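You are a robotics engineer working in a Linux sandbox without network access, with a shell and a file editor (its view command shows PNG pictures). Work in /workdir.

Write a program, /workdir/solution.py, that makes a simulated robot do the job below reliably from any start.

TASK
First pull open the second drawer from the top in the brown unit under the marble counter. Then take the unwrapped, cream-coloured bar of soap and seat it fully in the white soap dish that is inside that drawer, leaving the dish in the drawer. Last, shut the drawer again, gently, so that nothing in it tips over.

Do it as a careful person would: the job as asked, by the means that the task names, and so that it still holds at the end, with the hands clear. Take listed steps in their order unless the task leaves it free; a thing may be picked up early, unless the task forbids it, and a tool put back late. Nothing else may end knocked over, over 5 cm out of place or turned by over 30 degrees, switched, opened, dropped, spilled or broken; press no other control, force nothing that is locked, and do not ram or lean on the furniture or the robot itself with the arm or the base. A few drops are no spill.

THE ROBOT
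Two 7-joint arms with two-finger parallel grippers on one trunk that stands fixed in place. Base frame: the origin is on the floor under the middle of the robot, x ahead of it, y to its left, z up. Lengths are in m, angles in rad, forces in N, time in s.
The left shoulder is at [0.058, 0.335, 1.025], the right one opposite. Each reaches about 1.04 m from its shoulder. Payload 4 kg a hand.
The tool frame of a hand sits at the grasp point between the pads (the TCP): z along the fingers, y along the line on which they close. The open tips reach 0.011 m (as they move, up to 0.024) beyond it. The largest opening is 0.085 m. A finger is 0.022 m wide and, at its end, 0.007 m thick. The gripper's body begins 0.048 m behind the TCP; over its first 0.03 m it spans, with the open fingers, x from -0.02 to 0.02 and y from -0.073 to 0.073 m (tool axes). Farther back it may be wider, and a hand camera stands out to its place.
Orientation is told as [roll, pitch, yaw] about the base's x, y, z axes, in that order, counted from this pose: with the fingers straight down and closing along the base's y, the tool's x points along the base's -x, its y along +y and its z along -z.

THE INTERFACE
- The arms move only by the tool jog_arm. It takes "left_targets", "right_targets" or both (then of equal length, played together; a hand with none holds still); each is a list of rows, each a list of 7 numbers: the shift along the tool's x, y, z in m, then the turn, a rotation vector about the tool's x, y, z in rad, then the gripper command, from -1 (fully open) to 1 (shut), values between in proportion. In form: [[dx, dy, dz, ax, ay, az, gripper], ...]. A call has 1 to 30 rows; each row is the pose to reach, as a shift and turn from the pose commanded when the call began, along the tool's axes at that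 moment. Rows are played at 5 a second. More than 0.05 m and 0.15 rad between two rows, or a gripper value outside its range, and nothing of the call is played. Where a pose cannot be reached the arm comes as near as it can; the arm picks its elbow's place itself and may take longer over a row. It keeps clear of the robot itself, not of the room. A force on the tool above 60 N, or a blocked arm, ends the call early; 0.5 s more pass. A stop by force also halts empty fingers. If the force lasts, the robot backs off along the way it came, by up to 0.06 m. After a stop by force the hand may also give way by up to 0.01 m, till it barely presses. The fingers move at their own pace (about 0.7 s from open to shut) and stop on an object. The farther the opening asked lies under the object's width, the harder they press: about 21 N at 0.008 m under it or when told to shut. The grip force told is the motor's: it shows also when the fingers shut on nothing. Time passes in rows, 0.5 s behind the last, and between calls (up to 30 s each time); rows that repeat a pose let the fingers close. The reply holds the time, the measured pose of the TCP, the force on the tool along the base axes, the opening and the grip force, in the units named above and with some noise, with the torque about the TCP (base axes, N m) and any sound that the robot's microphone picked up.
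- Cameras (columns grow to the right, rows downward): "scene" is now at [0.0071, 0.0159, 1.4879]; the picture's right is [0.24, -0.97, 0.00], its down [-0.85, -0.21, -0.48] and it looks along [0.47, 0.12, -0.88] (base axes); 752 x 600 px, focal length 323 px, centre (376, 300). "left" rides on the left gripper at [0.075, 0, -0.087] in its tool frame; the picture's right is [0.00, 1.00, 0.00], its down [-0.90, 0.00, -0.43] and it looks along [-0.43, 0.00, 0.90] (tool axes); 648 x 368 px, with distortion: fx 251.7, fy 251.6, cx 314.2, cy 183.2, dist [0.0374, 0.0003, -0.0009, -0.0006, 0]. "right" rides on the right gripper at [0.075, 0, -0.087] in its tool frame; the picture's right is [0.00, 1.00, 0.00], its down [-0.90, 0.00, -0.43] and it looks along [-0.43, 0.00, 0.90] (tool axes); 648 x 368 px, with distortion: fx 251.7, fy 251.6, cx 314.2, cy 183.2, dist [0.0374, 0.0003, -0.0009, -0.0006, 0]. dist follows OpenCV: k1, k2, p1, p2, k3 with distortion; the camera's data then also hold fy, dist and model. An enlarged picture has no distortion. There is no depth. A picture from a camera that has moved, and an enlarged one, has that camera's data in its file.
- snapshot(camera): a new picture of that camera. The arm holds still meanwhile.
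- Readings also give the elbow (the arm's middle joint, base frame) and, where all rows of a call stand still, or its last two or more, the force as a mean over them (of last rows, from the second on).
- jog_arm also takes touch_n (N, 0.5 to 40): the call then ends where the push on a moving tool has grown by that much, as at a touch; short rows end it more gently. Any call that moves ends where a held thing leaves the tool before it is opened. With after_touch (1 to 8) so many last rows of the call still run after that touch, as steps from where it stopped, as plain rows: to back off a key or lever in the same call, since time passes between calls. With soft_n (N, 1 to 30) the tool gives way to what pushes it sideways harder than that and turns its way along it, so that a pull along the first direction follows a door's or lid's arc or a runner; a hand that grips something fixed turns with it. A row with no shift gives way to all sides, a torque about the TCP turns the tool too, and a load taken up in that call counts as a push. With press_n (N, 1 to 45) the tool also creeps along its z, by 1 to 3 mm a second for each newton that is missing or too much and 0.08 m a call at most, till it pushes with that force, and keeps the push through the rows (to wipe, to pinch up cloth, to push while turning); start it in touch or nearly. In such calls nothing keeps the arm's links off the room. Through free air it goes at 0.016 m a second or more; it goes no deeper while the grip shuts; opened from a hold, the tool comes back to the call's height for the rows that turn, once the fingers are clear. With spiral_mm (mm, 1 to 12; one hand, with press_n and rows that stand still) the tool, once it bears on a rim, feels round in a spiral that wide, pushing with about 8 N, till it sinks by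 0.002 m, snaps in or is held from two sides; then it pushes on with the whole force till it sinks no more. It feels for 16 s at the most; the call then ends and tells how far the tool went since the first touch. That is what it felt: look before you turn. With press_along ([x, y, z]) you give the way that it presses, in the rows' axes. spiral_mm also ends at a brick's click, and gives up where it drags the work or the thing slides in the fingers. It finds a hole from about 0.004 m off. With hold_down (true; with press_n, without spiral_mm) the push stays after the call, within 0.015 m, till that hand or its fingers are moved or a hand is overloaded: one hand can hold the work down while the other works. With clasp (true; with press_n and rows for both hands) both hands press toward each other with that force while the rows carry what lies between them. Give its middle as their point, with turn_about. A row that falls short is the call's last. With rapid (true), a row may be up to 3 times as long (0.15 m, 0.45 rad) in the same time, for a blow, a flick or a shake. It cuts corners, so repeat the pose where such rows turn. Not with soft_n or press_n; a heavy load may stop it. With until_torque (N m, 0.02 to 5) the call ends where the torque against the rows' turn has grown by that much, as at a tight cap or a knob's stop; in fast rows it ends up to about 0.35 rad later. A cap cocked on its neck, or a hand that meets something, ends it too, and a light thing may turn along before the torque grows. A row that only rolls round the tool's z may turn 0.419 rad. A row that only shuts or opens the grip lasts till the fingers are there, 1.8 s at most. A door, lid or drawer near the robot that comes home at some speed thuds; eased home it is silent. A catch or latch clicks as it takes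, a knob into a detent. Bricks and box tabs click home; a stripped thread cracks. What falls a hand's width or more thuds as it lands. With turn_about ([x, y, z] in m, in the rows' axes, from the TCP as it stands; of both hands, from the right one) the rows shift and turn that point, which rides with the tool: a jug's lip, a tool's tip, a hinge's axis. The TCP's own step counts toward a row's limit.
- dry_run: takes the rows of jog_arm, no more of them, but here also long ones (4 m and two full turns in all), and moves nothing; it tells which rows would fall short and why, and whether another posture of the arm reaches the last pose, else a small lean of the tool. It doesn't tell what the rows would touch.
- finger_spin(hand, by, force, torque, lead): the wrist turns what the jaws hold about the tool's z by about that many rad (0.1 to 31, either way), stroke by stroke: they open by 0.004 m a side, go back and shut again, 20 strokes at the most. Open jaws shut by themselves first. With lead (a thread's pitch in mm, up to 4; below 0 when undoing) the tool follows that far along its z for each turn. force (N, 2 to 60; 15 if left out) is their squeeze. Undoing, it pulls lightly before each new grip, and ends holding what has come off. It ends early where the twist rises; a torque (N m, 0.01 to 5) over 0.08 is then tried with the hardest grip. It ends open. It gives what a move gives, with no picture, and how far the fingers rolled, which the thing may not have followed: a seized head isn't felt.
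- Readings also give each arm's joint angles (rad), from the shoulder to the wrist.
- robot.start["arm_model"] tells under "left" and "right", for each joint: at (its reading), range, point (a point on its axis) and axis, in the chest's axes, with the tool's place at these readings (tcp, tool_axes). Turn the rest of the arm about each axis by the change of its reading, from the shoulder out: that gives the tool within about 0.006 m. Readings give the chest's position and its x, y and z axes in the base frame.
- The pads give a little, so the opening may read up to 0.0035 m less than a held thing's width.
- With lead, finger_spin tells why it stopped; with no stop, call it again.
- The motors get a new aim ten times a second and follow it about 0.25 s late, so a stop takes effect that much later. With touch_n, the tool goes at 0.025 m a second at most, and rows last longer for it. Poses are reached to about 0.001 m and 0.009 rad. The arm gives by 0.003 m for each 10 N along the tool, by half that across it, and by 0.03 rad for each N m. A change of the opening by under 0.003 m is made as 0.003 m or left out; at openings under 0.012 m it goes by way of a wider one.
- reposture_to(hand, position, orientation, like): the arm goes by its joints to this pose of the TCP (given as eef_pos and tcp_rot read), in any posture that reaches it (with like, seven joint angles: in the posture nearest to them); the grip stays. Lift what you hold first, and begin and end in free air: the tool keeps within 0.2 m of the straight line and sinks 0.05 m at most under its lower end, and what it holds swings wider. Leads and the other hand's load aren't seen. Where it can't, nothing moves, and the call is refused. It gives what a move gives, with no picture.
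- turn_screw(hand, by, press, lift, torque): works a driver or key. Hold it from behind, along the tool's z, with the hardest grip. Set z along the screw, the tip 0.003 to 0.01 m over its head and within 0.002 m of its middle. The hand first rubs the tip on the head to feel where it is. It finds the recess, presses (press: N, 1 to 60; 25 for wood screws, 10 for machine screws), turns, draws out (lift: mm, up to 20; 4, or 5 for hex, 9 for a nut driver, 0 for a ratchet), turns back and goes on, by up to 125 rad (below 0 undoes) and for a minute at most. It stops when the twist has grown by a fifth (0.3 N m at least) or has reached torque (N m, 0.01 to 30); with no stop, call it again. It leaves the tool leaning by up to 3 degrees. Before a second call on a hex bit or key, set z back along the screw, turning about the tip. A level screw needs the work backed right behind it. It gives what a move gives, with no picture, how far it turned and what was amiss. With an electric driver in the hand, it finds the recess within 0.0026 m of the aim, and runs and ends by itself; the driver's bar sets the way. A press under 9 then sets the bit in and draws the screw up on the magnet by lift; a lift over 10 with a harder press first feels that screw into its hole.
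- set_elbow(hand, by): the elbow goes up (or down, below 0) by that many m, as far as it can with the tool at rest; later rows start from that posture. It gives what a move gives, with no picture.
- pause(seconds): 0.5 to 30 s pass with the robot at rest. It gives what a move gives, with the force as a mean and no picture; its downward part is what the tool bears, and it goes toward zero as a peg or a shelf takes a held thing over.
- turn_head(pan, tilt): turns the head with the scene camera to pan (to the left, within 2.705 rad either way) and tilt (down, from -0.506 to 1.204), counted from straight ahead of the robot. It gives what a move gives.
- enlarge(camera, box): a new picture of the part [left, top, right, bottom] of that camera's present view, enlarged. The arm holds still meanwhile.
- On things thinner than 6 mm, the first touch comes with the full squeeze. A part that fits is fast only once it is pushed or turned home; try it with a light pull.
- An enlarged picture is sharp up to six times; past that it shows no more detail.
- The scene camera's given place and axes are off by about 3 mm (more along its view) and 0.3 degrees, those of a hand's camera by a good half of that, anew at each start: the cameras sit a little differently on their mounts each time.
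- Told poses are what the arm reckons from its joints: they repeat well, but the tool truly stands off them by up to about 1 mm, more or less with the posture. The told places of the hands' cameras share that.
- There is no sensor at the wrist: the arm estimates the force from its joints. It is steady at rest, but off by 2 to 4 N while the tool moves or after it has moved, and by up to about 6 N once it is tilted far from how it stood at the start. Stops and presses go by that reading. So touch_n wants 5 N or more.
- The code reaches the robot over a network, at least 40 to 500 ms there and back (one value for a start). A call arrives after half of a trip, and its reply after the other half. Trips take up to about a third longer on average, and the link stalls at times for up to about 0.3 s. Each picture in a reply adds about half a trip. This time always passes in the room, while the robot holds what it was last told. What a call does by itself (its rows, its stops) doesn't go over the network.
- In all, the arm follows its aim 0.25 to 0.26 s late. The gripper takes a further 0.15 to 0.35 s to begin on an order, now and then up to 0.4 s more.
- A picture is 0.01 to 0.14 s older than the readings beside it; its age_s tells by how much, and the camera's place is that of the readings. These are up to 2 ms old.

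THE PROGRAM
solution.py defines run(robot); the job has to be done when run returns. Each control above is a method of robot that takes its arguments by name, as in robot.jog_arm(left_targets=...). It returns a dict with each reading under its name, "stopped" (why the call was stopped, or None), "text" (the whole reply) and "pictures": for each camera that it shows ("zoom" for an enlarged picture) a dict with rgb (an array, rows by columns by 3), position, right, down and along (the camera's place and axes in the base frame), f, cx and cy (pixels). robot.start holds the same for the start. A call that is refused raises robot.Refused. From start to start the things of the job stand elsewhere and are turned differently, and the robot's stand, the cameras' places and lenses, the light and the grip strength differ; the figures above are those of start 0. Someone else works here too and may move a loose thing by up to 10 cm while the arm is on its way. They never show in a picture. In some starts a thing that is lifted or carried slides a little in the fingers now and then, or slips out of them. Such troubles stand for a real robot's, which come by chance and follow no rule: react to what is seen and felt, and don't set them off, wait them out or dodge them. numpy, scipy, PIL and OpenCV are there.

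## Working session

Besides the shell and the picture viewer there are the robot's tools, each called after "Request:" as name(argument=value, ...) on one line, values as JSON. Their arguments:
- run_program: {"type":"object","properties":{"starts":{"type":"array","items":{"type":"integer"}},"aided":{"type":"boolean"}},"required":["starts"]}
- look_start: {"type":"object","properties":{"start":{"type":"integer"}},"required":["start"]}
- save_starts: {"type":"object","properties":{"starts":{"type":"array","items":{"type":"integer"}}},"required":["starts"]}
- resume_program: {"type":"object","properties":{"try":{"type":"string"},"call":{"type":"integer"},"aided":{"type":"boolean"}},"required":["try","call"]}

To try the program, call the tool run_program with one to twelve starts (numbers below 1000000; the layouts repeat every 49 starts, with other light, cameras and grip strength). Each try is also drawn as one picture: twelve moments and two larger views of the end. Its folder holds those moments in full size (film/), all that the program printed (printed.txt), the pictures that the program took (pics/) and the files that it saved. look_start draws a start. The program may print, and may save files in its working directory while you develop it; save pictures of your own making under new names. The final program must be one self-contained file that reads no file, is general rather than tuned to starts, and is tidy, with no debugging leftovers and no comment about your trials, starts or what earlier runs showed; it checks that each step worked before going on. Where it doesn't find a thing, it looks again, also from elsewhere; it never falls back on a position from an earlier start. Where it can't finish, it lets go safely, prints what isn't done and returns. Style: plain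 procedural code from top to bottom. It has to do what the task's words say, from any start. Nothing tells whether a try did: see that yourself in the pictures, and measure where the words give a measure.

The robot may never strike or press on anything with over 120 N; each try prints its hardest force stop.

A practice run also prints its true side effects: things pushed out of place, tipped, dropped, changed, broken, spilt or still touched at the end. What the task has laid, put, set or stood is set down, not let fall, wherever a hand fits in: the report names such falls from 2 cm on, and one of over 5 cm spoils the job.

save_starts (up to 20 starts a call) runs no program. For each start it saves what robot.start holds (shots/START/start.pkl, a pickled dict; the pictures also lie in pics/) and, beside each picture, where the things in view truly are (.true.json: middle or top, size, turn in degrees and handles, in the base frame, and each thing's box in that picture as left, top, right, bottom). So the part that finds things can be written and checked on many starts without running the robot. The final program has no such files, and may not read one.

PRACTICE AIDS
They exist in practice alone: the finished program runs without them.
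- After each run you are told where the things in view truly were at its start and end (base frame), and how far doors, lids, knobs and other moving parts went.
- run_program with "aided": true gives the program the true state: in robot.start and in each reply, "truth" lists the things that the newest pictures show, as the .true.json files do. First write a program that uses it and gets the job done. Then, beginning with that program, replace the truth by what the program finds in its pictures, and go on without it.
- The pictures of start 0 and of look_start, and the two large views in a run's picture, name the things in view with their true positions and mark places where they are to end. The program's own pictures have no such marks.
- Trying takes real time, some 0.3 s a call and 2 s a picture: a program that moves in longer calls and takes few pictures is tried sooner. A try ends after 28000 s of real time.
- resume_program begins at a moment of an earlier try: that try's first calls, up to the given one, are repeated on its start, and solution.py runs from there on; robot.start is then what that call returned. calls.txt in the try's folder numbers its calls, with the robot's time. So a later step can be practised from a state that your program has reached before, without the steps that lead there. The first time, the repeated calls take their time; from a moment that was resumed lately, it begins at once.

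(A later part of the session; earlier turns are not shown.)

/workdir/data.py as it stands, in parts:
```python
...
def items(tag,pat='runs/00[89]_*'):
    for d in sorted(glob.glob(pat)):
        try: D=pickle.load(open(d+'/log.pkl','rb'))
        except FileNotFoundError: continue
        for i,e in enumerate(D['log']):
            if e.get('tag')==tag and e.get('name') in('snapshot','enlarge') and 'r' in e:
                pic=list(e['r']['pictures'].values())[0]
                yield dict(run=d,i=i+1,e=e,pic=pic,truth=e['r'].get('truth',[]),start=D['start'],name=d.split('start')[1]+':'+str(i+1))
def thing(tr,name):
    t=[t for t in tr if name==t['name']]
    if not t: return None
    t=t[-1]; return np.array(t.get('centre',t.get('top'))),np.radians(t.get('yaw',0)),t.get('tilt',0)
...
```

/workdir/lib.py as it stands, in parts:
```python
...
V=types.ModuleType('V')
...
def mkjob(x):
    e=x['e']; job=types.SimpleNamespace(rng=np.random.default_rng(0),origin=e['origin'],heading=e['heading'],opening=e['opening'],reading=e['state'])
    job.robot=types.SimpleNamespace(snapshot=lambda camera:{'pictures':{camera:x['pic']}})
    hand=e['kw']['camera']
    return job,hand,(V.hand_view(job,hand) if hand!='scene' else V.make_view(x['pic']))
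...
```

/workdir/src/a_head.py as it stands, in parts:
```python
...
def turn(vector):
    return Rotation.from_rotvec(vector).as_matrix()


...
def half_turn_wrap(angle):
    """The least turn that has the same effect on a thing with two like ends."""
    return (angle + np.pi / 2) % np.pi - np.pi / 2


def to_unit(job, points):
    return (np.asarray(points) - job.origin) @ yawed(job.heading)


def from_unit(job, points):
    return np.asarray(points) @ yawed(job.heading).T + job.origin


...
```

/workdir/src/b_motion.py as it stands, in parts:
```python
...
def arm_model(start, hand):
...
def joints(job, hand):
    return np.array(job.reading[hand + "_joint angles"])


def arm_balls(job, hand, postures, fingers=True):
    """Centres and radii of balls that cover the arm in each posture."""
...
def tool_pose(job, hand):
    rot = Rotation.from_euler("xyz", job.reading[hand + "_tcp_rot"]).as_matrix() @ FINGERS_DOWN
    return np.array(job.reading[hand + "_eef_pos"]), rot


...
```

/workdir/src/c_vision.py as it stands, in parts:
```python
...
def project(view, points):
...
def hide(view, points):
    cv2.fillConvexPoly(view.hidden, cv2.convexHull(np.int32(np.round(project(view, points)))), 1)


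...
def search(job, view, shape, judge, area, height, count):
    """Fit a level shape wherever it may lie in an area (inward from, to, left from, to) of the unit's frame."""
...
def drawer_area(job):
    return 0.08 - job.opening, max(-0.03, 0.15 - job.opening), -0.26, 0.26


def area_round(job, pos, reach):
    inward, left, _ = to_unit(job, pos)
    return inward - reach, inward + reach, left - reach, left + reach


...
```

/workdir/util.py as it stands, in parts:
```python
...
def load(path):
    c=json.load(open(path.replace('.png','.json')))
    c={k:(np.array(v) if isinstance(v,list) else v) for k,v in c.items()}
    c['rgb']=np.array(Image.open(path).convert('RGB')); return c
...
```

```bash
cd /workdir && cat src/d_task.py; cat src/z_dev.py; cat notes.py; cat lib.py; cat data.py
```

```text
# ---------------------------------------------------------------- the drawer

def drawer_grip(job, opening, pitch, lean, camera_side):
    """Poses in free air, just off the grip and in it, for a hand that points down by pitch and aside by lean.

    The hand takes the handle, or, if it points straight down, the top of the drawer's front.
    """
    inward, left, _ = yawed(job.heading).T
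    z, x = inward * np.cos(pitch) - UP * np.sin(pitch), camera_side * left
    rot = np.column_stack([x, np.cross(z, x), z]) @ turn([0, lean, 0])
    held = from_unit(job, [-opening, 0, BAR_Z]) - 0.006 * z
    if pitch > 1.5:
        held = from_unit(job, [FRONT_MIDDLE - opening, 0, DRAWER_TOP_Z + 0.011])
    off = held - 0.03 * z
    free = off + (0.08 * UP if pitch > 0.9 else -0.07 * z)
    return [(pos, rot, opening) for pos in (free, off, held)]


def plan_stroke(job, goal):
    """Plans for sliding the drawer as far toward the goal as one grip allows."""
    grips = [*product(np.radians([35, 55, 65]), np.radians([0, -25, 25]), (1, -1)), *product([np.pi / 2], [0], (1, -1))]
    for end in np.linspace(goal, job.opening, int(abs(goal - job.opening) / 0.025) + 2)[:-1]:
        options = [SimpleNamespace(chain=drawer_grip(job, job.opening, *grip) + drawer_grip(job, end, *grip)[::-1],
                                   gap=FRONT_GAP if grip[0] > 1.5 else BAR_GAP, grip=grip, end=end,
                                   cost=abs(grip[1]) + 3 * (grip[0] - 0.6) ** 2)
                   for grip in grips if grip[0] < 0.9 or min(end, job.opening) > 0.06]
        plans = plan_either_hand(job, options)
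        if plans:
            return plans
    return []


def holding_drawer(job, hand):
    return BAR_RADIUS < finger_gap(job, hand) < 0.024


def slide_held_drawer(job, hand, end):
    """Slide the gripped drawer to an opening: slowly, and slower still near its catch.

    While the catch is pulled free the hand also bears down, so that the handle stays deep between the pads.
    """
    inward = yawed(job.heading)[:, 0]
    shut_at = tool_pose(job, hand)[0] @ inward + job.opening
    aim = job.opening
    stops = np.arange(0.035, FULL_OPENING, 0.1)
    stops = sorted(stops[(stops > min(aim, end) + 0.005) & (stops < max(aim, end) - 0.005)], reverse=bool(end < aim))
    for stop in [*stops, end]:
        rot, settings = tool_pose(job, hand)[1], {}
        near_catch = max(aim, stop) < 0.045
        if near_catch and stop > aim:
            job.pulls += 1
            settings = {"press_n": min(6 + 7 * job.pulls, 28), "press_along": (-UP @ rot).tolist()}
        went = jog(job, hand, (aim - stop) * inward @ rot, np.zeros(3), 0.002 if near_catch else 0.007, **settings)
        if not holding_drawer(job, hand):
            job.opening = job.opening if stop < aim or job.opening > 0.045 else 0.0
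            return False
        aim, job.opening = stop, shut_at - tool_pose(job, hand)[0] @ inward
        if not went:
            return False
    return True


def press_home(job, hand):
    """Ease the gripped drawer against its stop. Tell whether it was felt where it should be, or the catch was heard."""
    inward = yawed(job.heading)[:, 0]
    before, heard = tool_pose(job, hand)[0], str(job.reading.get("heard"))
    jog(job, hand, 0.02 * inward @ tool_pose(job, hand)[1], np.zeros(3), 0.001, touch_n=14)
    job.opening -= (tool_pose(job, hand)[0] - before) @ inward
    clicked = "click" in heard + str(job.reading.get("heard"))
    return bool(job.reading["stopped"]) and (clicked or job.opening < 0.004)


def stroke(job, goal):
    """Grip the drawer, slide it toward an opening and let go. Tell whether it got all the way there."""
    chosen = begin(job, plan_stroke(job, goal))
    if chosen is None or not see_handle(job, chosen.hand):
        return False
    hand = chosen.hand
    free, off, held = drawer_grip(job, job.opening, *chosen.grip)
    worked = (glide(job, hand, *free[:2]) and glide(job, hand, *off[:2], step=0.015)
              and glide(job, hand, *held[:2], step=0.005, touch_n=10))
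    if worked:
        set_fingers(job, hand, SHUT_GAP)
        worked = holding_drawer(job, hand) and slide_held_drawer(job, hand, chosen.end)
        if worked and chosen.end == 0:
            worked = press_home(job, hand)
        set_fingers(job, hand, chosen.gap)
    glide(job, hand, tool_pose(job, hand)[0] + off[0] - held[0], off[1], step=0.01)
    glide(job, hand, tool_pose(job, hand)[0] + free[0] - off[0], free[1], step=0.02)
    return worked and chosen.end == goal


def open_drawer(job):
    """Pull the drawer out as far as it can come and still keep off the robot's column."""
    find_unit(job)
    inward, left, _ = to_unit(job, np.zeros(3))
    beside = max(abs(left) - HALF_WIDTH, 0)
    goal = min(FULL_OPENING, -inward - np.sqrt(max(0.16 ** 2 - beside ** 2, 0)))
    for _ in range(7):
        stroke(job, goal)
        if job.opening > goal - 0.02:
            return
    if job.opening < 0.25:
        raise Trouble("the drawer could not be pulled open")


def shut_drawer(job):
    if not any(stroke(job, 0.0) for _ in range(7)):
        raise Trouble("the drawer could not be pushed home")


# ---------------------------------------------------------------- the soap

def soap_grip(centre, yaw, tilt):
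    """Tool pose with the pads on the long sides of a level bar of soap; tilt leans the hand along the bar."""
    rot = yawed(yaw) @ turn([0, tilt, 0]) @ FINGERS_DOWN
    return centre - GRIP_BACKSET * rot[:, 2], rot


def carry_height(pos):
    return np.r_[pos[:2], COUNTER_Z + 0.06]


def put_chain(job, centre, yaw, tilt):
    """Poses from which the camera sees past the held soap, over the place, on it and clear of it again."""
    put, rot = soap_grip(centre, yaw, tilt)
    over = carry_height(put)
    aside = max(0.015 + 0.25 * tilt, 0) if centre[2] < COUNTER_Z else 0
    return [(pos, rot, job.opening) for pos in (over + aside * yawed(yaw)[:, 0], over, put, put + 0.12 * UP)]


def pick_chain(job, centre, yaw, tilt, goal):
    """Poses over the soap, round it, lifted, and on a way to a goal pose that stays above the counter or the drawer."""
    pick, rot = soap_grip(centre, yaw, tilt)
    lifted = carry_height(pick)
    inward, left, height = to_unit(job, lifted)
    bend = (lifted + goal[0]) / 2
    if inward > 0 > to_unit(job, goal[0])[0]:
        bend = from_unit(job, [min(inward, 0.07), np.clip(left, -0.22, 0.22), height])
    ready = pick - 0.09 * rot[:, 2] if centre[2] > COUNTER_Z else pick + 0.12 * UP
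    return [(pos, axes, job.opening) for pos, axes in ((ready, rot), (pick, rot), (lifted, rot), (bend, goal[1] @ rot))]


def plan_carry(job, soap, target, tilts):
    """Plans for bringing the soap from one place and yaw to another in a single grip."""
    least = half_turn_wrap(target.yaw - soap.yaw)
    options = []
    for yaw, tilt, swing in product((soap.yaw, soap.yaw + np.pi), np.radians(tilts),
                                    (least, least - np.copysign(np.pi, least))):
        put = put_chain(job, target.pos, yaw + swing, tilt)
        options.append(SimpleNamespace(
            chain=pick_chain(job, soap.pos, yaw, tilt, (put[0][0], yawed(swing / 2))) + put, yaw=yaw, tilt=tilt,
            swing=swing, target=target, gap=OPEN_GAP if soap.pos[2] > COUNTER_Z else NARROW_GAP,
            cost=3 * abs(tilt) + tilt + 0.2 * abs(swing)))
    return plan_either_hand(job, options)


def plan_soap(job, soap, seat):
    """Plans for bringing the soap into the dish or, failing that, to a spot on the counter from where it can be."""
    upright, leaning = (0, -10, 10, -20, 20), (0, -20, 20, -35, 35, -50, 50)
    plans = plan_carry(job, soap, seat, upright)
    if plans:
        return plans
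    spots = [SimpleNamespace(pos=from_unit(job, [0.07, left, COUNTER_Z + SOAP_SIZE[2] / 2]), yaw=job.heading + yaw)
             for left, yaw in product((0.1, 0.2, 0.0, 0.3, -0.1), np.radians([0, 90, 45, -45]))]
    for onward in (upright[:1], upright):
        for spot in spots:
            plans = plan_carry(job, spot, seat, onward) and plan_carry(job, soap, spot, leaning)
            if plans:
                return plans
    return []


def seat_in(dish):
    """Where the soap's centre is, and how it is turned, when it lies in the dish."""
    return SimpleNamespace(pos=np.r_[dish.pos[:2], SEAT_Z + SOAP_SIZE[2] / 2], yaw=dish.yaw)


def moved(thing, before, shift, swing):
    return np.linalg.norm((thing.pos - before.pos)[:2]) > shift or abs(half_turn_wrap(thing.yaw - before.yaw)) > swing


def holding_soap(job, hand):
    return abs(finger_gap(job, hand) - SOAP_SIZE[1]) < 0.007


def convey(job, hand, chain, step=0.025):
    """Run along a chain with the soap. Tell whether that worked and the soap is still held."""
    return all(glide(job, hand, pos, rot, step) and holding_soap(job, hand) for pos, rot, *_ in chain)


def pick_up(job, chosen, expected):
    """Look at the soap from close by, grip it and lift it. Give the chain that was begun, or None."""
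    hand = chosen.hand
    soap = spot_soap(job, hand_view(job, hand), area_round(job, expected.pos, 0.06), expected.pos[2])
    if soap is None or moved(soap, expected, 0.03, 0.35):
        return None
    yaw = chosen.yaw + half_turn_wrap(soap.yaw - chosen.yaw)
    chain = pick_chain(job, soap.pos, yaw, chosen.tilt, (chosen.chain[4][0], yawed(chosen.swing / 2)))
    ready, pick, lifted, _ = [link[:2] for link in chain]
    glide(job, hand, (ready[0] + pick[0]) / 2, pick[1])
    glide(job, hand, *pick, step=0.008, touch_n=9)
    if np.linalg.norm(tool_pose(job, hand)[0] - pick[0]) < 0.008:
        set_fingers(job, hand, SHUT_GAP)
        if holding_soap(job, hand) and abs(see_load(job, hand, hand_view(job, hand), chosen.tilt)[0]) < 0.013:
            return chain if convey(job, hand, [lifted], step=0.012) else None
        set_fingers(job, hand, chosen.gap)
    glide(job, hand, *ready)
    return None


def lower(job, hand, pos, rot):
    """Lower the held soap till it touches, at about this pose. Tell how much higher that was."""
    if convey(job, hand, [(pos + 0.025 * UP, rot)], step=0.015):
        glide(job, hand, pos - 0.014 * UP, rot, step=0.003, touch_n=7)
    return tool_pose(job, hand)[0][2] - pos[2]


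def let_go(job, hand):
    """Open the fingers just enough, draw them up and open them wide."""
    pos, rot = tool_pose(job, hand)
    set_fingers(job, hand, SOAP_SIZE[1] + 0.007)
    glide(job, hand, pos + 0.04 * UP, rot, step=0.01)
    job.gap[hand] = OPEN_GAP
    glide(job, hand, pos + 0.12 * UP, rot)


def put_in_dish(job, chosen):
    """From above the drawer, find the dish, come down to it and set the soap in. Tell whether it was set down."""
    hand, tilt, seat, yaw = chosen.hand, chosen.tilt, chosen.target, chosen.yaw + chosen.swing
    for _ in range(4):
        if not convey(job, hand, put_chain(job, seat.pos, yaw, tilt)[:1]):
            return False
        view = hand_view(job, hand)
        see_load(job, hand, view, tilt)
        dish = spot_dish(job, view) or seat
        yaw += half_turn_wrap(dish.yaw - yaw)
        look, over, put, _ = chain = put_chain(job, seat_in(dish).pos, yaw, tilt)
        if moved(dish, seat, 0.02, 0.15) and not plan(job, hand, [SimpleNamespace(chain=chain, cost=0)], seeds=1):
            return False
        seat = seat_in(dish)
        if not convey(job, hand, [over, (put[0] + 0.08 * UP, put[1])]):
            return False
        view = hand_view(job, hand)
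        centre = see_load(job, hand, view, tilt)
        dish = fit(job, view, dish_shape, judge_dish, np.r_[seat.pos[:2], RIM_Z], yawed(yaw), [0.006, 0.006, 0, 0, 0, 0.03])
        if dish.score > 0.35:
            if lower(job, hand, seat_in(dish).pos - put[1] @ centre, put[1]) < 0.013 and holding_soap(job, hand):
                let_go(job, hand)
                return True
        if not convey(job, hand, [over]):
            return False
    return False


def carry(job, chosen, soap):
    """Pick the soap up and set it down as planned, or else back where it was. Tell whether it is in the dish."""
    hand = chosen.hand
    chain = pick_up(job, chosen, soap)
    if chain and convey(job, hand, chain[3:]):
        if chosen.target.pos[2] < COUNTER_Z:
            if put_in_dish(job, chosen):
                return see_seated(job, hand)
        elif convey(job, hand, chosen.chain[5:6]):
            lower(job, hand, *chosen.chain[6][:2])
            let_go(job, hand)
    if holding_soap(job, hand) and job.gap[hand] == SHUT_GAP:
        chain = chain or chosen.chain
        glide(job, hand, carry_height(tool_pose(job, hand)[0]), tool_pose(job, hand)[1])
        if convey(job, hand, [chain[3], chain[2]]):
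            lower(job, hand, *chain[1][:2])
    if job.gap[hand] == SHUT_GAP:
        let_go(job, hand)
    return False


def seat_soap(job):
    for _ in range(10):
        seat, soap = seat_in(find_dish(job)), find_soap(job)
        if soap.pos[2] < COUNTER_Z and moved(soap, seat, 0.07, np.pi):
            soap.pos[2] = DRAWER_FLOOR_Z + SOAP_SIZE[2] / 2
        chosen = begin(job, plan_soap(job, soap, seat))
        if chosen and carry(job, chosen, soap):
            return
    raise Trouble("the soap could not be seated in the dish")


# ---------------------------------------------------------------- the job

def run(robot):
    start = robot.start
    job = SimpleNamespace(robot=robot, reading=start, rng=np.random.default_rng(0), opening=0.0, pulls=0,
                          scene=make_view(start["pictures"]["scene"]),
                          arms={hand: arm_model(start, hand) for hand in HANDS},
                          gap={hand: OPEN_GAP for hand in HANDS})
    steps = [(open_drawer, "open the drawer"), (seat_soap, "seat the soap in the dish"), (shut_drawer, "shut the drawer")]
    for number, (step, _) in enumerate(steps):
        try:
            step(job)
        except (Trouble, robot.Refused) as trouble:
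            print(f"Stopped: {trouble}. Not done: {', '.join(name for _, name in steps[number:])}.")
            return



import pickle as _pk, time as _tm, sys as _sys, traceback as _tb
class _Spy:
    def __init__(s,robot): s._r=robot; s.start=robot.start; s.Refused=robot.Refused; s.log=[]; s.last=robot.start; s.t=_tm.process_time(); s.truth=robot.start.get('truth') or []
    def __getattr__(s,name):
        def call(**kw):
            st=[f.name for f in _tb.extract_stack()[:-1] if f.name not in('_w','<genexpr>')]; st=st[st.index('run')+2:] if 'run' in st else st
            f=_sys._getframe(1); job=None
            while f and job is None: job=f.f_locals.get('job'); f=f.f_back
            tag=[n for n in st if n in('see_handle','find_dish','find_soap','pick_up','put_in_dish','see_seated')]
            e=dict(name=name,kw=kw,stack='>'.join(st),cpu=_tm.process_time()-s.t,tag=tag[-1] if tag else '',origin=getattr(job,'origin',None),heading=getattr(job,'heading',None),opening=getattr(job,'opening',None),notes=[])
            s.log.append(e)
            try: r=getattr(s._r,name)(**kw)
            except s.Refused as ex: e['refused']=str(ex); raise
            finally: s.t=_tm.process_time()
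            e['r']={k:v for k,v in r.items() if k!='text'}
            if 'clock' in r: s.last=r
            if r.get('pictures'): s.truth=r.get('truth') or []
            e['state']={k:v for k,v in s.last.items() if k not in('text','pictures','truth','arm_model')}
            return r
        return call
_S=[]
def _note(t):
    if _S[0].log: _S[0].log[-1]['notes'].append(t)
def _true(n):
    t=[t for t in _S[0].truth if t['name']==n]
    return (np.array(t[-1].get('centre',t[-1].get('top'))),np.radians(t[-1].get('yaw',0)),t[-1].get('tilt',0)) if t else None
def _mm(v): return np.round(np.asarray(v,float)*1000).astype(int).tolist()
def _err(f,n):
    t=_true(n)
    if f is None: return 'none'+('' if t is None else ' (in view)')
    return f's{f.score:.2f} v{f.seen:.2f}'+('' if t is None else f' e{_mm(((f.pos-t[0])@f.rot)[:2])} {np.degrees(half_turn_wrap(f.yaw-t[1])):.0f}d')
def _wrap(name,say):
    g=globals()[name]
    def _w(*a,**k):
        r=g(*a,**k); t=say(r,*a)
        if t: _note(t)
        return r
    globals()[name]=_w
def _handle(r,job,hand):
    t=[t for t in _S[0].truth if t['name'].startswith('second') and 'handles' in t]
    return f'handle {r} o{job.opening:.3f}'+(f" e{_mm(((from_unit(job,[-job.opening,0,0])-t[0]['handles'][0])@yawed(job.heading))[:2])} {np.degrees(job.heading-np.arctan2(-t[0]['axis'][1],-t[0]['axis'][0])):.1f}d" if t else '')
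def _load(r,job,hand,view,tilt):
    t=_true('bar of soap'); p,R=tool_pose(job,hand)
    return f'load {_mm(r)}'+('' if t is None else f' true {_mm((t[0]-p)@R)} tilt{t[2]}')
_wrap('spot_dish',lambda r,*a:'dish '+_err(r,'soap dish'))
_wrap('spot_soap',lambda r,job,view,*a:'soap '+_err(r,'bar of soap')+(f' L{soap_likeness(view,r):.2f}' if r else ''))
_wrap('see_handle',_handle); _wrap('see_load',_load)
_wrap('see_seated',lambda r,*a:f'seated {r}')
_wrap('lower',lambda r,*a:f'lower {r*1000:.1f}')
_wrap('begin',lambda r,job,plans:f'NO BEGIN of {len(plans)}' if r is None else f"{r.hand[0]} "+(f'grip{np.degrees(r.grip[:2]).round().astype(int).tolist()}>{r.end:.2f}' if hasattr(r,'grip') else f"tilt{np.degrees(r.tilt):.0f}{' relay' if r.target.pos[2]>0.7 else ''}" if hasattr(r,'tilt') else 'look'))
_wrap('fit',lambda r,job,view,shape,judge,pos,rot,play:'hover '+_err(r,'soap dish') if shape is dish_shape and play[5]<0.1 else None)
_run=run
def run(robot):
    spy=_Spy(robot); _S[:]=[spy]
    try: _run(spy)
    finally: _pk.dump(dict(start=robot.start,log=spy.log),open('log.pkl','wb'))
import pickle,sys,numpy as np
for d in sys.argv[1:]:
    try: D=pickle.load(open(d+'/log.pkl','rb'))
    except FileNotFoundError: continue
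    out=[]
    for i,e in enumerate(D['log']):
        r=e.get('r',{}); st=r.get('stopped'); n=list(e.get('notes',[]))
        if e.get('refused'): n.append('REFUSED '+e['refused'][:80])
        if st and not('as much as was asked' in st and ('lower' in e['stack'] or 'press_home' in e['stack'])): n.append('STOP '+'>'.join(e['stack'].split('>')[-3:-1])+': '+st[:90])
        n+=['?'+k[:50] for k in r if 'reach' in k and 'every row' not in k or 'fall short' in k]
        if r.get('heard') not in(None,'click'): n.append('HEARD '+r['heard'])
        if e['cpu']>4: n.append(f"cpu{e['cpu']:.0f}")
        if n: out.append(f"{i+1}:"+', '.join(n))
    print('==',d.split('/')[-1],' | '.join(out))
import types,sys,numpy as np
V=types.ModuleType('V')
exec(''.join(open(f'/workdir/src/{n}.py').read() for n in('a_head','b_motion','c_vision','d_task')),V.__dict__)
def mkjob(x):
    e=x['e']; job=types.SimpleNamespace(rng=np.random.default_rng(0),origin=e['origin'],heading=e['heading'],opening=e['opening'],reading=e['state'])
    job.robot=types.SimpleNamespace(snapshot=lambda camera:{'pictures':{camera:x['pic']}})
    hand=e['kw']['camera']
    return job,hand,(V.hand_view(job,hand) if hand!='scene' else V.make_view(x['pic']))
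def draw(x,view,pts,col,img=None,z=1):
    import cv2; from data import bright
    if img is None:
        img=bright(x['pic']['rgb']); img[view.hidden>0]=img[view.hidden>0]//2+np.array([0,0,90],'uint8'); img=cv2.resize(img,None,fx=z,fy=z)
    for p in V.project(view,pts): cv2.circle(img,tuple(int(c) for c in (p+.5)*z),1,col,-1)
    return img
import pickle,glob,numpy as np,cv2
def items(tag,pat='runs/00[89]_*'):
    for d in sorted(glob.glob(pat)):
        try: D=pickle.load(open(d+'/log.pkl','rb'))
        except FileNotFoundError: continue
        for i,e in enumerate(D['log']):
            if e.get('tag')==tag and e.get('name') in('snapshot','enlarge') and 'r' in e:
                pic=list(e['r']['pictures'].values())[0]
                yield dict(run=d,i=i+1,e=e,pic=pic,truth=e['r'].get('truth',[]),start=D['start'],name=d.split('start')[1]+':'+str(i+1))
def thing(tr,name):
    t=[t for t in tr if name==t['name']]
    if not t: return None
    t=t[-1]; return np.array(t.get('centre',t.get('top'))),np.radians(t.get('yaw',0)),t.get('tilt',0)
def bright(a):
    a=a/255.; return ((a/max(np.percentile(a,99.5),.1)).clip(0,1)**0.7*255).astype('uint8')
def sheet(ims,cols,w,out,labels=None):
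    ims=[cv2.resize(i,(w,int(i.shape[0]*w/i.shape[1])),interpolation=cv2.INTER_AREA) for i in ims]
    h=max(i.shape[0] for i in ims); W=np.zeros((h*((len(ims)+cols-1)//cols),w*cols,3),'uint8')
    for k,i in enumerate(ims):
        i=i.copy()
        if labels: cv2.putText(i,labels[k],(4,14),0,0.45,(255,0,255),1)
        W[k//cols*h:k//cols*h+i.shape[0],k%cols*w:k%cols*w+w]=i
    cv2.imwrite(out,W[...,::-1],[cv2.IMWRITE_JPEG_QUALITY,90])
def starts(rng=range(36)):
    import json
    for s in rng:
        d=pickle.load(open(f'shots/{s}/start.pkl','rb')); T=json.load(open(f'shots/{s}/pics/000_scene.true.json'))['things']
        t=[t for t in T if t['name'].startswith('second')][0]
        yield s,d,T,np.array(t['handles'][0]),np.arctan2(-t['axis'][1],-t['axis'][0])
```

```bash
cd /workdir && cat t_soap.py; ls runs; cat showlog.py; nproc; python3 notes.py runs/014_*
```

```text
from lib import *; from data import *
import time
tag=sys.argv[1]; ims=[];labs=[]
for x in items(tag):
    job,hand,view=mkjob(x)
    d=thing(x['truth'],'bar of soap'); R=V.yawed(job.heading)
    area=(0.02,0.42,-0.26,0.55)
    if tag=='soap': u=V.to_unit(job,V.tool_pose(job,hand)[0]+0.1*V.tool_pose(job,hand)[1][:,2]); area=(u[0]-.12,u[0]+.12,u[1]-.12,u[1]+.12)
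    t0=time.time(); fs=V.search_soap(job,view,area,V.COUNTER_Z)
    fs.sort(key=lambda f:-f.score)
    good=[f for f in fs if d and np.linalg.norm((f.pos-d[0])[:2])<0.015]; bad=[f for f in fs if not d or np.linalg.norm((f.pos-d[0])[:2])>0.04]
    desc=lambda f:f"s{f.score:.2f} v{f.seen:.1f} t{np.round(f.tint.astype(float),2).tolist()} u{f.uneven:.3f}"
    s=f"{x['name']} {time.time()-t0:.1f}s "
    if good: f=good[0]; s+=f"err {((f.pos-d[0])@R*1000)[:2].round(1).tolist()} {np.degrees(V.half_turn_wrap(f.yaw-d[1])):.1f} {desc(f)}"
    else: s+=f'MISS {d}'
    if bad: s+=f" || {V.to_unit(job,bad[0].pos)[:2].round(2).tolist()} {desc(bad[0])}"
    print(s)
    f=good[0] if good else fs[0]
    a,b=V.soap_shape((view.eye-f.pos)@f.rot,0.0); img=draw(x,view,f.pos+a[::3]@f.rot.T,(255,0,0),z=2)
    c=V.project(view,f.pos)*2; r=int(2*0.08*view.focal[0]/np.linalg.norm(f.pos-view.eye))
    ims.append(cv2.getRectSubPix(img,(2*r,2*r),(float(c[0]),float(c[1])))); labs.append(x['name'])
sheet(ims[:21],7,260,f'pics/t_soap_{tag}.jpg',labs)
002_start1
004_start4
005_start0
006_start1
006_start17
006_start2
006_start22
006_start24
006_start25
006_start28
006_start33
006_start4
006_start6
006_start8
006_start9
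007_start2
008_start0
009_start17
009_start2
009_start22
009_start24
009_start25
009_start26
009_start3
009_start30
009_start35
009_start4
009_start6
009_start8
010_start26
011_start26
012_start26
013_start26
014_start0
014_start26
014_start4
015_start4
import pickle,sys,numpy as np
np.set_printoptions(precision=2,suppress=True,linewidth=200)
mode=sys.argv[1]
for d in sys.argv[2:]:
  D=pickle.load(open(d+'/log.pkl','rb')); print('==',d,'cpu max',round(max(e['cpu'] for e in D['log']),1))
  for i,e in enumerate(D['log']):
    if 'note' in e:
        if mode in('all','note','odd'): print('   note',e['note'])
        continue
    r=e.get('r',{}); kw=e['kw']
    h=kw.get('hand') or ('left' if 'left_targets' in kw else 'right')
    ex={k[:30]:str(v)[:120] for k,v in r.items() if k not in D['start'] and not any(w in k for w in('allow a turn','taken','truth','mean','every row','enlarg','stopped in'))}
    if e['name']=='enlarge' or ex.get('heard')=='click': ex={}
    stopped=r.get('stopped')
    expected=stopped and 'as much as was asked' in stopped and kw.get('touch_n')!=10
    odd=e.get('refused') or (stopped and not expected) or ex
    if mode=='odd':
        if not odd: continue
    elif '-' in mode:
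        a,b=map(int,mode.split('-'))
        if not a<=i+1<=b: continue
    elif mode!='all' and mode not in e['stack']: continue
    s=f"{i+1} {e['name'][:5]} {'>'.join(e['stack'].split('>')[-3:])}"
    if 'clock' in r: s+=f" t{r['clock']:.0f} {h[0]} {np.round(r[h+'_eef_pos'],3).tolist()} F{r[h+'_contact_force']} g{r[h+'_finger_gap']} o{e['opening'] or 0:.3f}"
    if e['name'].startswith('repos') and r: s+=f" q{np.array(r[h+'_joint angles'])}"
    print(s,e.get('refused','')[:200],str(stopped or '')[:110],ex or '')
2
== 014_start0 4:r grip[35, -25]>0.35 | 5:handle True o0.000 e[4, 0] 0.1d | 18:dish s0.82 v1.00 e[4, -1] -0d | 19:soap s0.85 v1.00 e[3, -2] 0d L0.69 | 21:l tilt0 | 22:soap s0.78 v1.00 e[-2, -1] -0d L0.59 | 26:load [0, -2, 14] true [-1, 0, 14] tilt2 | 30:load [-1, -2, 14] true [-1, 0, 14] tilt3, dish none (in view) | 33:load [-1, -1, 14] true [-2, 0, 14] tilt2, hover s0.72 v0.46 e[1, -2] -1d | 35:lower -0.6 | 39:dish s0.63 v1.00 e[-1, -1] -0d, soap s0.85 v1.00 e[0, 1] -1d L0.78, seated True | 42:r grip[35, -25]>0.00 | 43:handle True o0.340 e[5, -1] 0.1d
== 014_start26 4:r grip[35, -25]>0.35 | 5:handle True o0.000 e[-1, 4] 0.0d | 18:dish s0.71 v1.00 e[1, -1] -0d | 19:soap s0.88 v1.00 e[4, -2] -4d L0.75 | 21:l tilt-35 relay | 22:soap s0.81 v1.00 e[-1, -3] -1d L0.65 | 26:load [1, 0, 14] true [-1, 1, 15] tilt1 | 27:?left hand out of reach, approached as far as the a | 29:STOP convey>glide: stopped in row 5 (left hand): the held thing left the tool; the commanded pose is now the  | 33:dish s0.72 v1.00 e[1, 0] -0d | 34:soap s0.88 v1.00 e[4, -3] -3d L0.83 | 36:l tilt-10 | 37:soap none (in view) | 38:dish s0.70 v1.00 e[1, 0] 0d | 39:soap none (in view) | 40:soap none (in view) | 41:soap none (in view) | 42:soap none (in view) | 44:soap s0.89 v1.00 e[3, -3] -3d L0.81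 | 46:l tilt-10 | 47:soap none (in view) | 48:dish s0.70 v1.00 e[1, 0] 0d | 49:soap none (in view) | 50:soap none (in view) | 51:soap none (in view) | 52:soap none (in view) | 54:soap s0.88 v1.00 e[3, -2] -6d L0.81 | 56:l tilt-10 | 57:soap none (in view) | 58:dish s0.70 v1.00 e[1, 0] -0d | 59:soap none (in view) | 60:soap none (in view) | 61:soap none (in view) | 62:soap none (in view) | 64:soap s0.88 v1.00 e[3, -3] -3d L0.81 | 66:l tilt-10 | 67:soap none (in view) | 68:dish s0.69 v1.00 e[1, -1] -0d | 69:soap none (in view) | 70:soap none (in view) | 71:soap none (in view) | 72:soap none (in view) | 74:soap s0.89 v1.00 e[3, -3] -3d L0.82 | 76:l tilt-10 | 77:soap none (in view) | 78:dish s0.70 v1.00 e[1, 0] 0d | 79:soap none (in view) | 80:soap none (in view) | 81:soap none (in view) | 82:soap none (in view) | 84:soap s0.88 v1.00 e[3, -3] -3d L0.82 | 86:l tilt-10 | 87:soap none (in view) | 88:dish s0.68 v1.00 e[1, -1] 0d | 89:soap none (in view) | 90:soap none (in view) | 91:soap none (in view) | 92:soap none (in view) | 94:soap s0.88 v1.00 e[3, -2] -6d L0.82 | 96:l tilt-10 | 97:soap s0.43 v1.00 e[-37, 2] -1d L0.31 | 98:dish s0.71 v1.00 e[1, 0] -0d | 99:soap none (in view) | 100:soap none (in view) | 101:soap none (in view) | 102:soap none (in view) | 104:soap s0.88 v1.00 e[3, -2] -4d L0.81 | 106:l tilt-10 | 107:soap none (in view) | 108:dish s0.69 v1.00 e[1, 0] 0d | 109:soap none (in view) | 110:soap none (in view) | 111:soap none (in view) | 112:soap none (in view) | 114:soap s0.88 v1.00 e[3, -3] -3d L0.81 | 116:l tilt-10 | 117:soap s0.43 v1.00 e[-39, 0] -5d L0.31
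== 014_start4 4:l grip[35, 25]>0.10 | 5:handle True o0.000 e[1, 0] -0.1d | 10:STOP stroke>slide_held_drawer: stopped in row 18 (left hand): the arm was blocked (hand on something outside); the comman | 15:l grip[35, 25]>0.10 | 16:handle True o0.000 e[0, 0] -0.1d | 21:STOP stroke>slide_held_drawer: stopped in row 18 (left hand): the arm was blocked (hand on something outside); the comman | 26:l grip[35, 25]>0.10 | 27:handle True o0.001 e[0, 0] -0.1d | 32:STOP stroke>slide_held_drawer: stopped in row 18 (left hand): the arm was blocked (hand on something outside); the comman | 37:l grip[35, 25]>0.10 | 38:handle True o0.001 e[1, 0] -0.1d | 43:STOP stroke>slide_held_drawer: stopped in row 18 (left hand): the arm was blocked (hand on something outside); the comman | 48:l grip[35, 25]>0.10 | 49:handle True o0.001 e[1, 0] -0.1d | 54:STOP stroke>slide_held_drawer: stopped in row 18 (left hand): the arm was blocked (hand on something outside); the comman | 59:l grip[35, 25]>0.10 | 60:handle True o0.001 e[1, 0] -0.1d | 65:STOP stroke>slide_held_drawer: stopped in row 18 (left hand): the arm was blocked (hand on something outside); the comman | 70:l grip[35, 25]>0.10 | 71:handle True o0.001 e[1, 0] -0.1d | 76:STOP stroke>slide_held_drawer: stopped in row 18 (left hand): the arm was blocked (hand on something outside); the comman
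```

```bash
cd /workdir && python3 showlog.py 21-32 runs/014_start26; python3 - <<'E'
import pickle
D=pickle.load(open('runs/014_start26/log.pkl','rb'))
for i in (24,26,27,28):
    e=D['log'][i]; print(i+1,e['name'],{k:(v if k.endswith('_n') else (len(v),v[-1])) for k,v in e['kw'].items()}); print({k:v for k,v in e['r'].items() if k not in D['start'] and k!='truth'}, e['r']['left_grasp_force'])
E
cat runs/014_start26/printed.txt | head; ls runs/014_start26
```

```text
== runs/014_start26 cpu max 1.1
21 dry_r seat_soap>begin>can_follow   
22 snaps carry>pick_up>hand_view   
23 jog_a pick_up>glide>jog t46 l [0.834, 0.124, 0.811] F[-1.5, -0.9, -0.2] g0.0853 o0.343   
24 jog_a pick_up>glide>jog t48 l [0.851, 0.141, 0.775] F[-0.1, -1.3, -1.2] g0.0853 o0.343   
25 jog_a carry>pick_up>set_fingers t50 l [0.852, 0.142, 0.775] F[-0.6, -0.3, -0.9] g0.0544 o0.343   
26 snaps carry>pick_up>hand_view   
27 jog_a convey>glide>jog t52 l [0.85, 0.142, 0.797] F[-1.6, -0.7, 0.0] g0.0544 o0.343   {'left hand out of reach, approa': 'row 3 (row 3: joint 4 at its end (1 is at the shoulder); short by 0.011 m and 0.017 rad)'}
28 jog_a carry>glide>jog t54 l [0.85, 0.143, 0.808] F[-1.8, 0.9, -1.6] g0.0544 o0.343   
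29 jog_a convey>glide>jog t56 l [0.738, 0.154, 0.808] F[-1.0, 0.1, -0.1] g0.0 o0.343  stopped in row 5 (left hand): the held thing left the tool; the commanded pose is now the measured one 
30 jog_a carry>let_go>set_fingers t59 l [0.738, 0.154, 0.809] F[-1.2, 0.5, 0.0] g0.0641 o0.343   
31 jog_a let_go>glide>jog t60 l [0.738, 0.154, 0.848] F[-2.4, 0.7, 0.0] g0.0641 o0.343   
32 jog_a let_go>glide>jog t61 l [0.738, 0.155, 0.927] F[-1.4, -0.4, -0.8] g0.0853 o0.343   
25 jog_arm {'left_targets': (4, [0, 0, 0, 0, 0, 0, 1.0])}
{'left_mean force': [-0.55, -0.45, -1.1], 'right_mean force': [1.68, 0.26, -0.2], "left joints allow a turn about the tool's z of": [1.047, -4.712]} 24.8
27 jog_arm {'left_targets': (3, [-0.019630915023366235, -0.0004466955065728186, -0.027023431832558825, -0.005757513631611964, 0.003147504097003499, 0.0031793627871969724, 1.0])}
{'left hand out of reach, approached as far as the arm can': 'row 3 (row 3: joint 4 at its end (1 is at the shoulder); short by 0.011 m and 0.017 rad)', "left joints allow a turn about the tool's z of": [1.047, -4.887]} 24.1
28 jog_arm {'left_targets': (1, [-0.0065586915772292585, -3.729731381142846e-05, -0.009324278723052318, 0.0, 0.0, 0.0, 1.0])}
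{"left joints allow a turn about the tool's z of": [1.047, -4.887]} 24.6
29 jog_arm {'left_targets': (5, [0.05759922565885558, 0.08773643316685541, -0.040972641212965205, 0.013669708159642214, 0.0001704562985134902, 0.023802875210427125, 1.0])}
{"left joints allow a turn about the tool's z of": [1.745, -5.411], 'stopped in row 5 (left hand)': 'the held thing left the tool; the commanded pose is now the measured one'} 16.7
Stopped: the soap could not be seated in the dish. Not done: seat the soap in the dish, shut the drawer.
calls.txt
film
film.png
log.pkl
pics
printed.txt
solution.py
```

```bash
cd /workdir && cat > t_like.py <<'E'
# collect candidates of the soap search with the truth, for tuning the likeness
from lib import *; from data import *
import os
out=pickle.load(open('cands.pkl','rb')) if os.path.exists('cands.pkl') else {}
def full_view(x):
    job,hand,view=mkjob(x)
    if hand=='scene':
        job.arms={h:V.arm_model(x['start'],h) for h in V.HANDS}; job.gap={h:job.reading[h+'_finger_gap'] for h in V.HANDS}
        ring=V.turn(np.outer(np.linspace(0,2*np.pi,16),view.axes[:,2]))@view.axes[:,0]
        for h in V.HANDS:
            (c,),r=V.arm_balls(job,h,V.joints(job,h)[None])
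            for a,b in zip(c,r): V.hide(view,a+b*ring)
    return job,hand,view
if __name__=='__main__':
  for pat in sys.argv[1:]:
   n26=0
   for tag in('counter','soap','find_soap','pick_up','seated','see_seated'):
    for x in items(tag,pat):
        key=(x['run'],x['i'])
        if key in out: continue
        if '014_start26' in x['run'] and x['i']>50 and x['i'] not in(97,): continue
        job,hand,view=full_view(x)
        if hand!='scene' and job.reading[hand+'_finger_gap']<0.06: continue
        d=thing(x['truth'],'bar of soap')
        if 'seated' in tag:
            if d is None: continue
            area,h=V.area_round(job,d[0],0.05),V.SEAT_Z+0.015
        elif hand=='scene':
            c=V.project(view,V.from_unit(job,[0.2,0.15,0.748])); c2=V.project(view,V.from_unit(job,[np.mean(V.drawer_area(job)[:2]),0,0.54]))
            mid=np.array(view.hidden.shape[::-1])/2
            area,h=((0.0,0.42,-0.26,0.55),V.COUNTER_Z+0.015) if np.linalg.norm(c-mid)<np.linalg.norm(c2-mid) else (V.drawer_area(job),V.SEAT_Z+0.015)
        else:
            p,R=V.tool_pose(job,hand); q=p+0.1*R[:,2]
            area,h=V.area_round(job,q,0.09),(V.COUNTER_Z if V.to_unit(job,q)[0]>0 else V.SEAT_Z)+0.015
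        fs=V.search(job,view,V.soap_shape,V.judge_soap,area,h,12)
        for f in fs:
            f.err=np.linalg.norm(f.pos-d[0]) if d else 9
            f.yerr=abs(V.half_turn_wrap(f.yaw-d[1])) if d else 9
        out[key]=dict(fs=fs,tag=tag,hand=hand,name=x['run'][5:8]+'s'+x['name'],inview=d is not None and abs(d[0][2]-h)<0.03,h=h)
  pickle.dump(out,open('cands.pkl','wb')); print(len(out))
E
time python3 t_like.py 'runs/00[89]_*' 'runs/014_*'
```

```text
67
real	0m36.514s
user	0m35.969s
sys	0m0.635s
```

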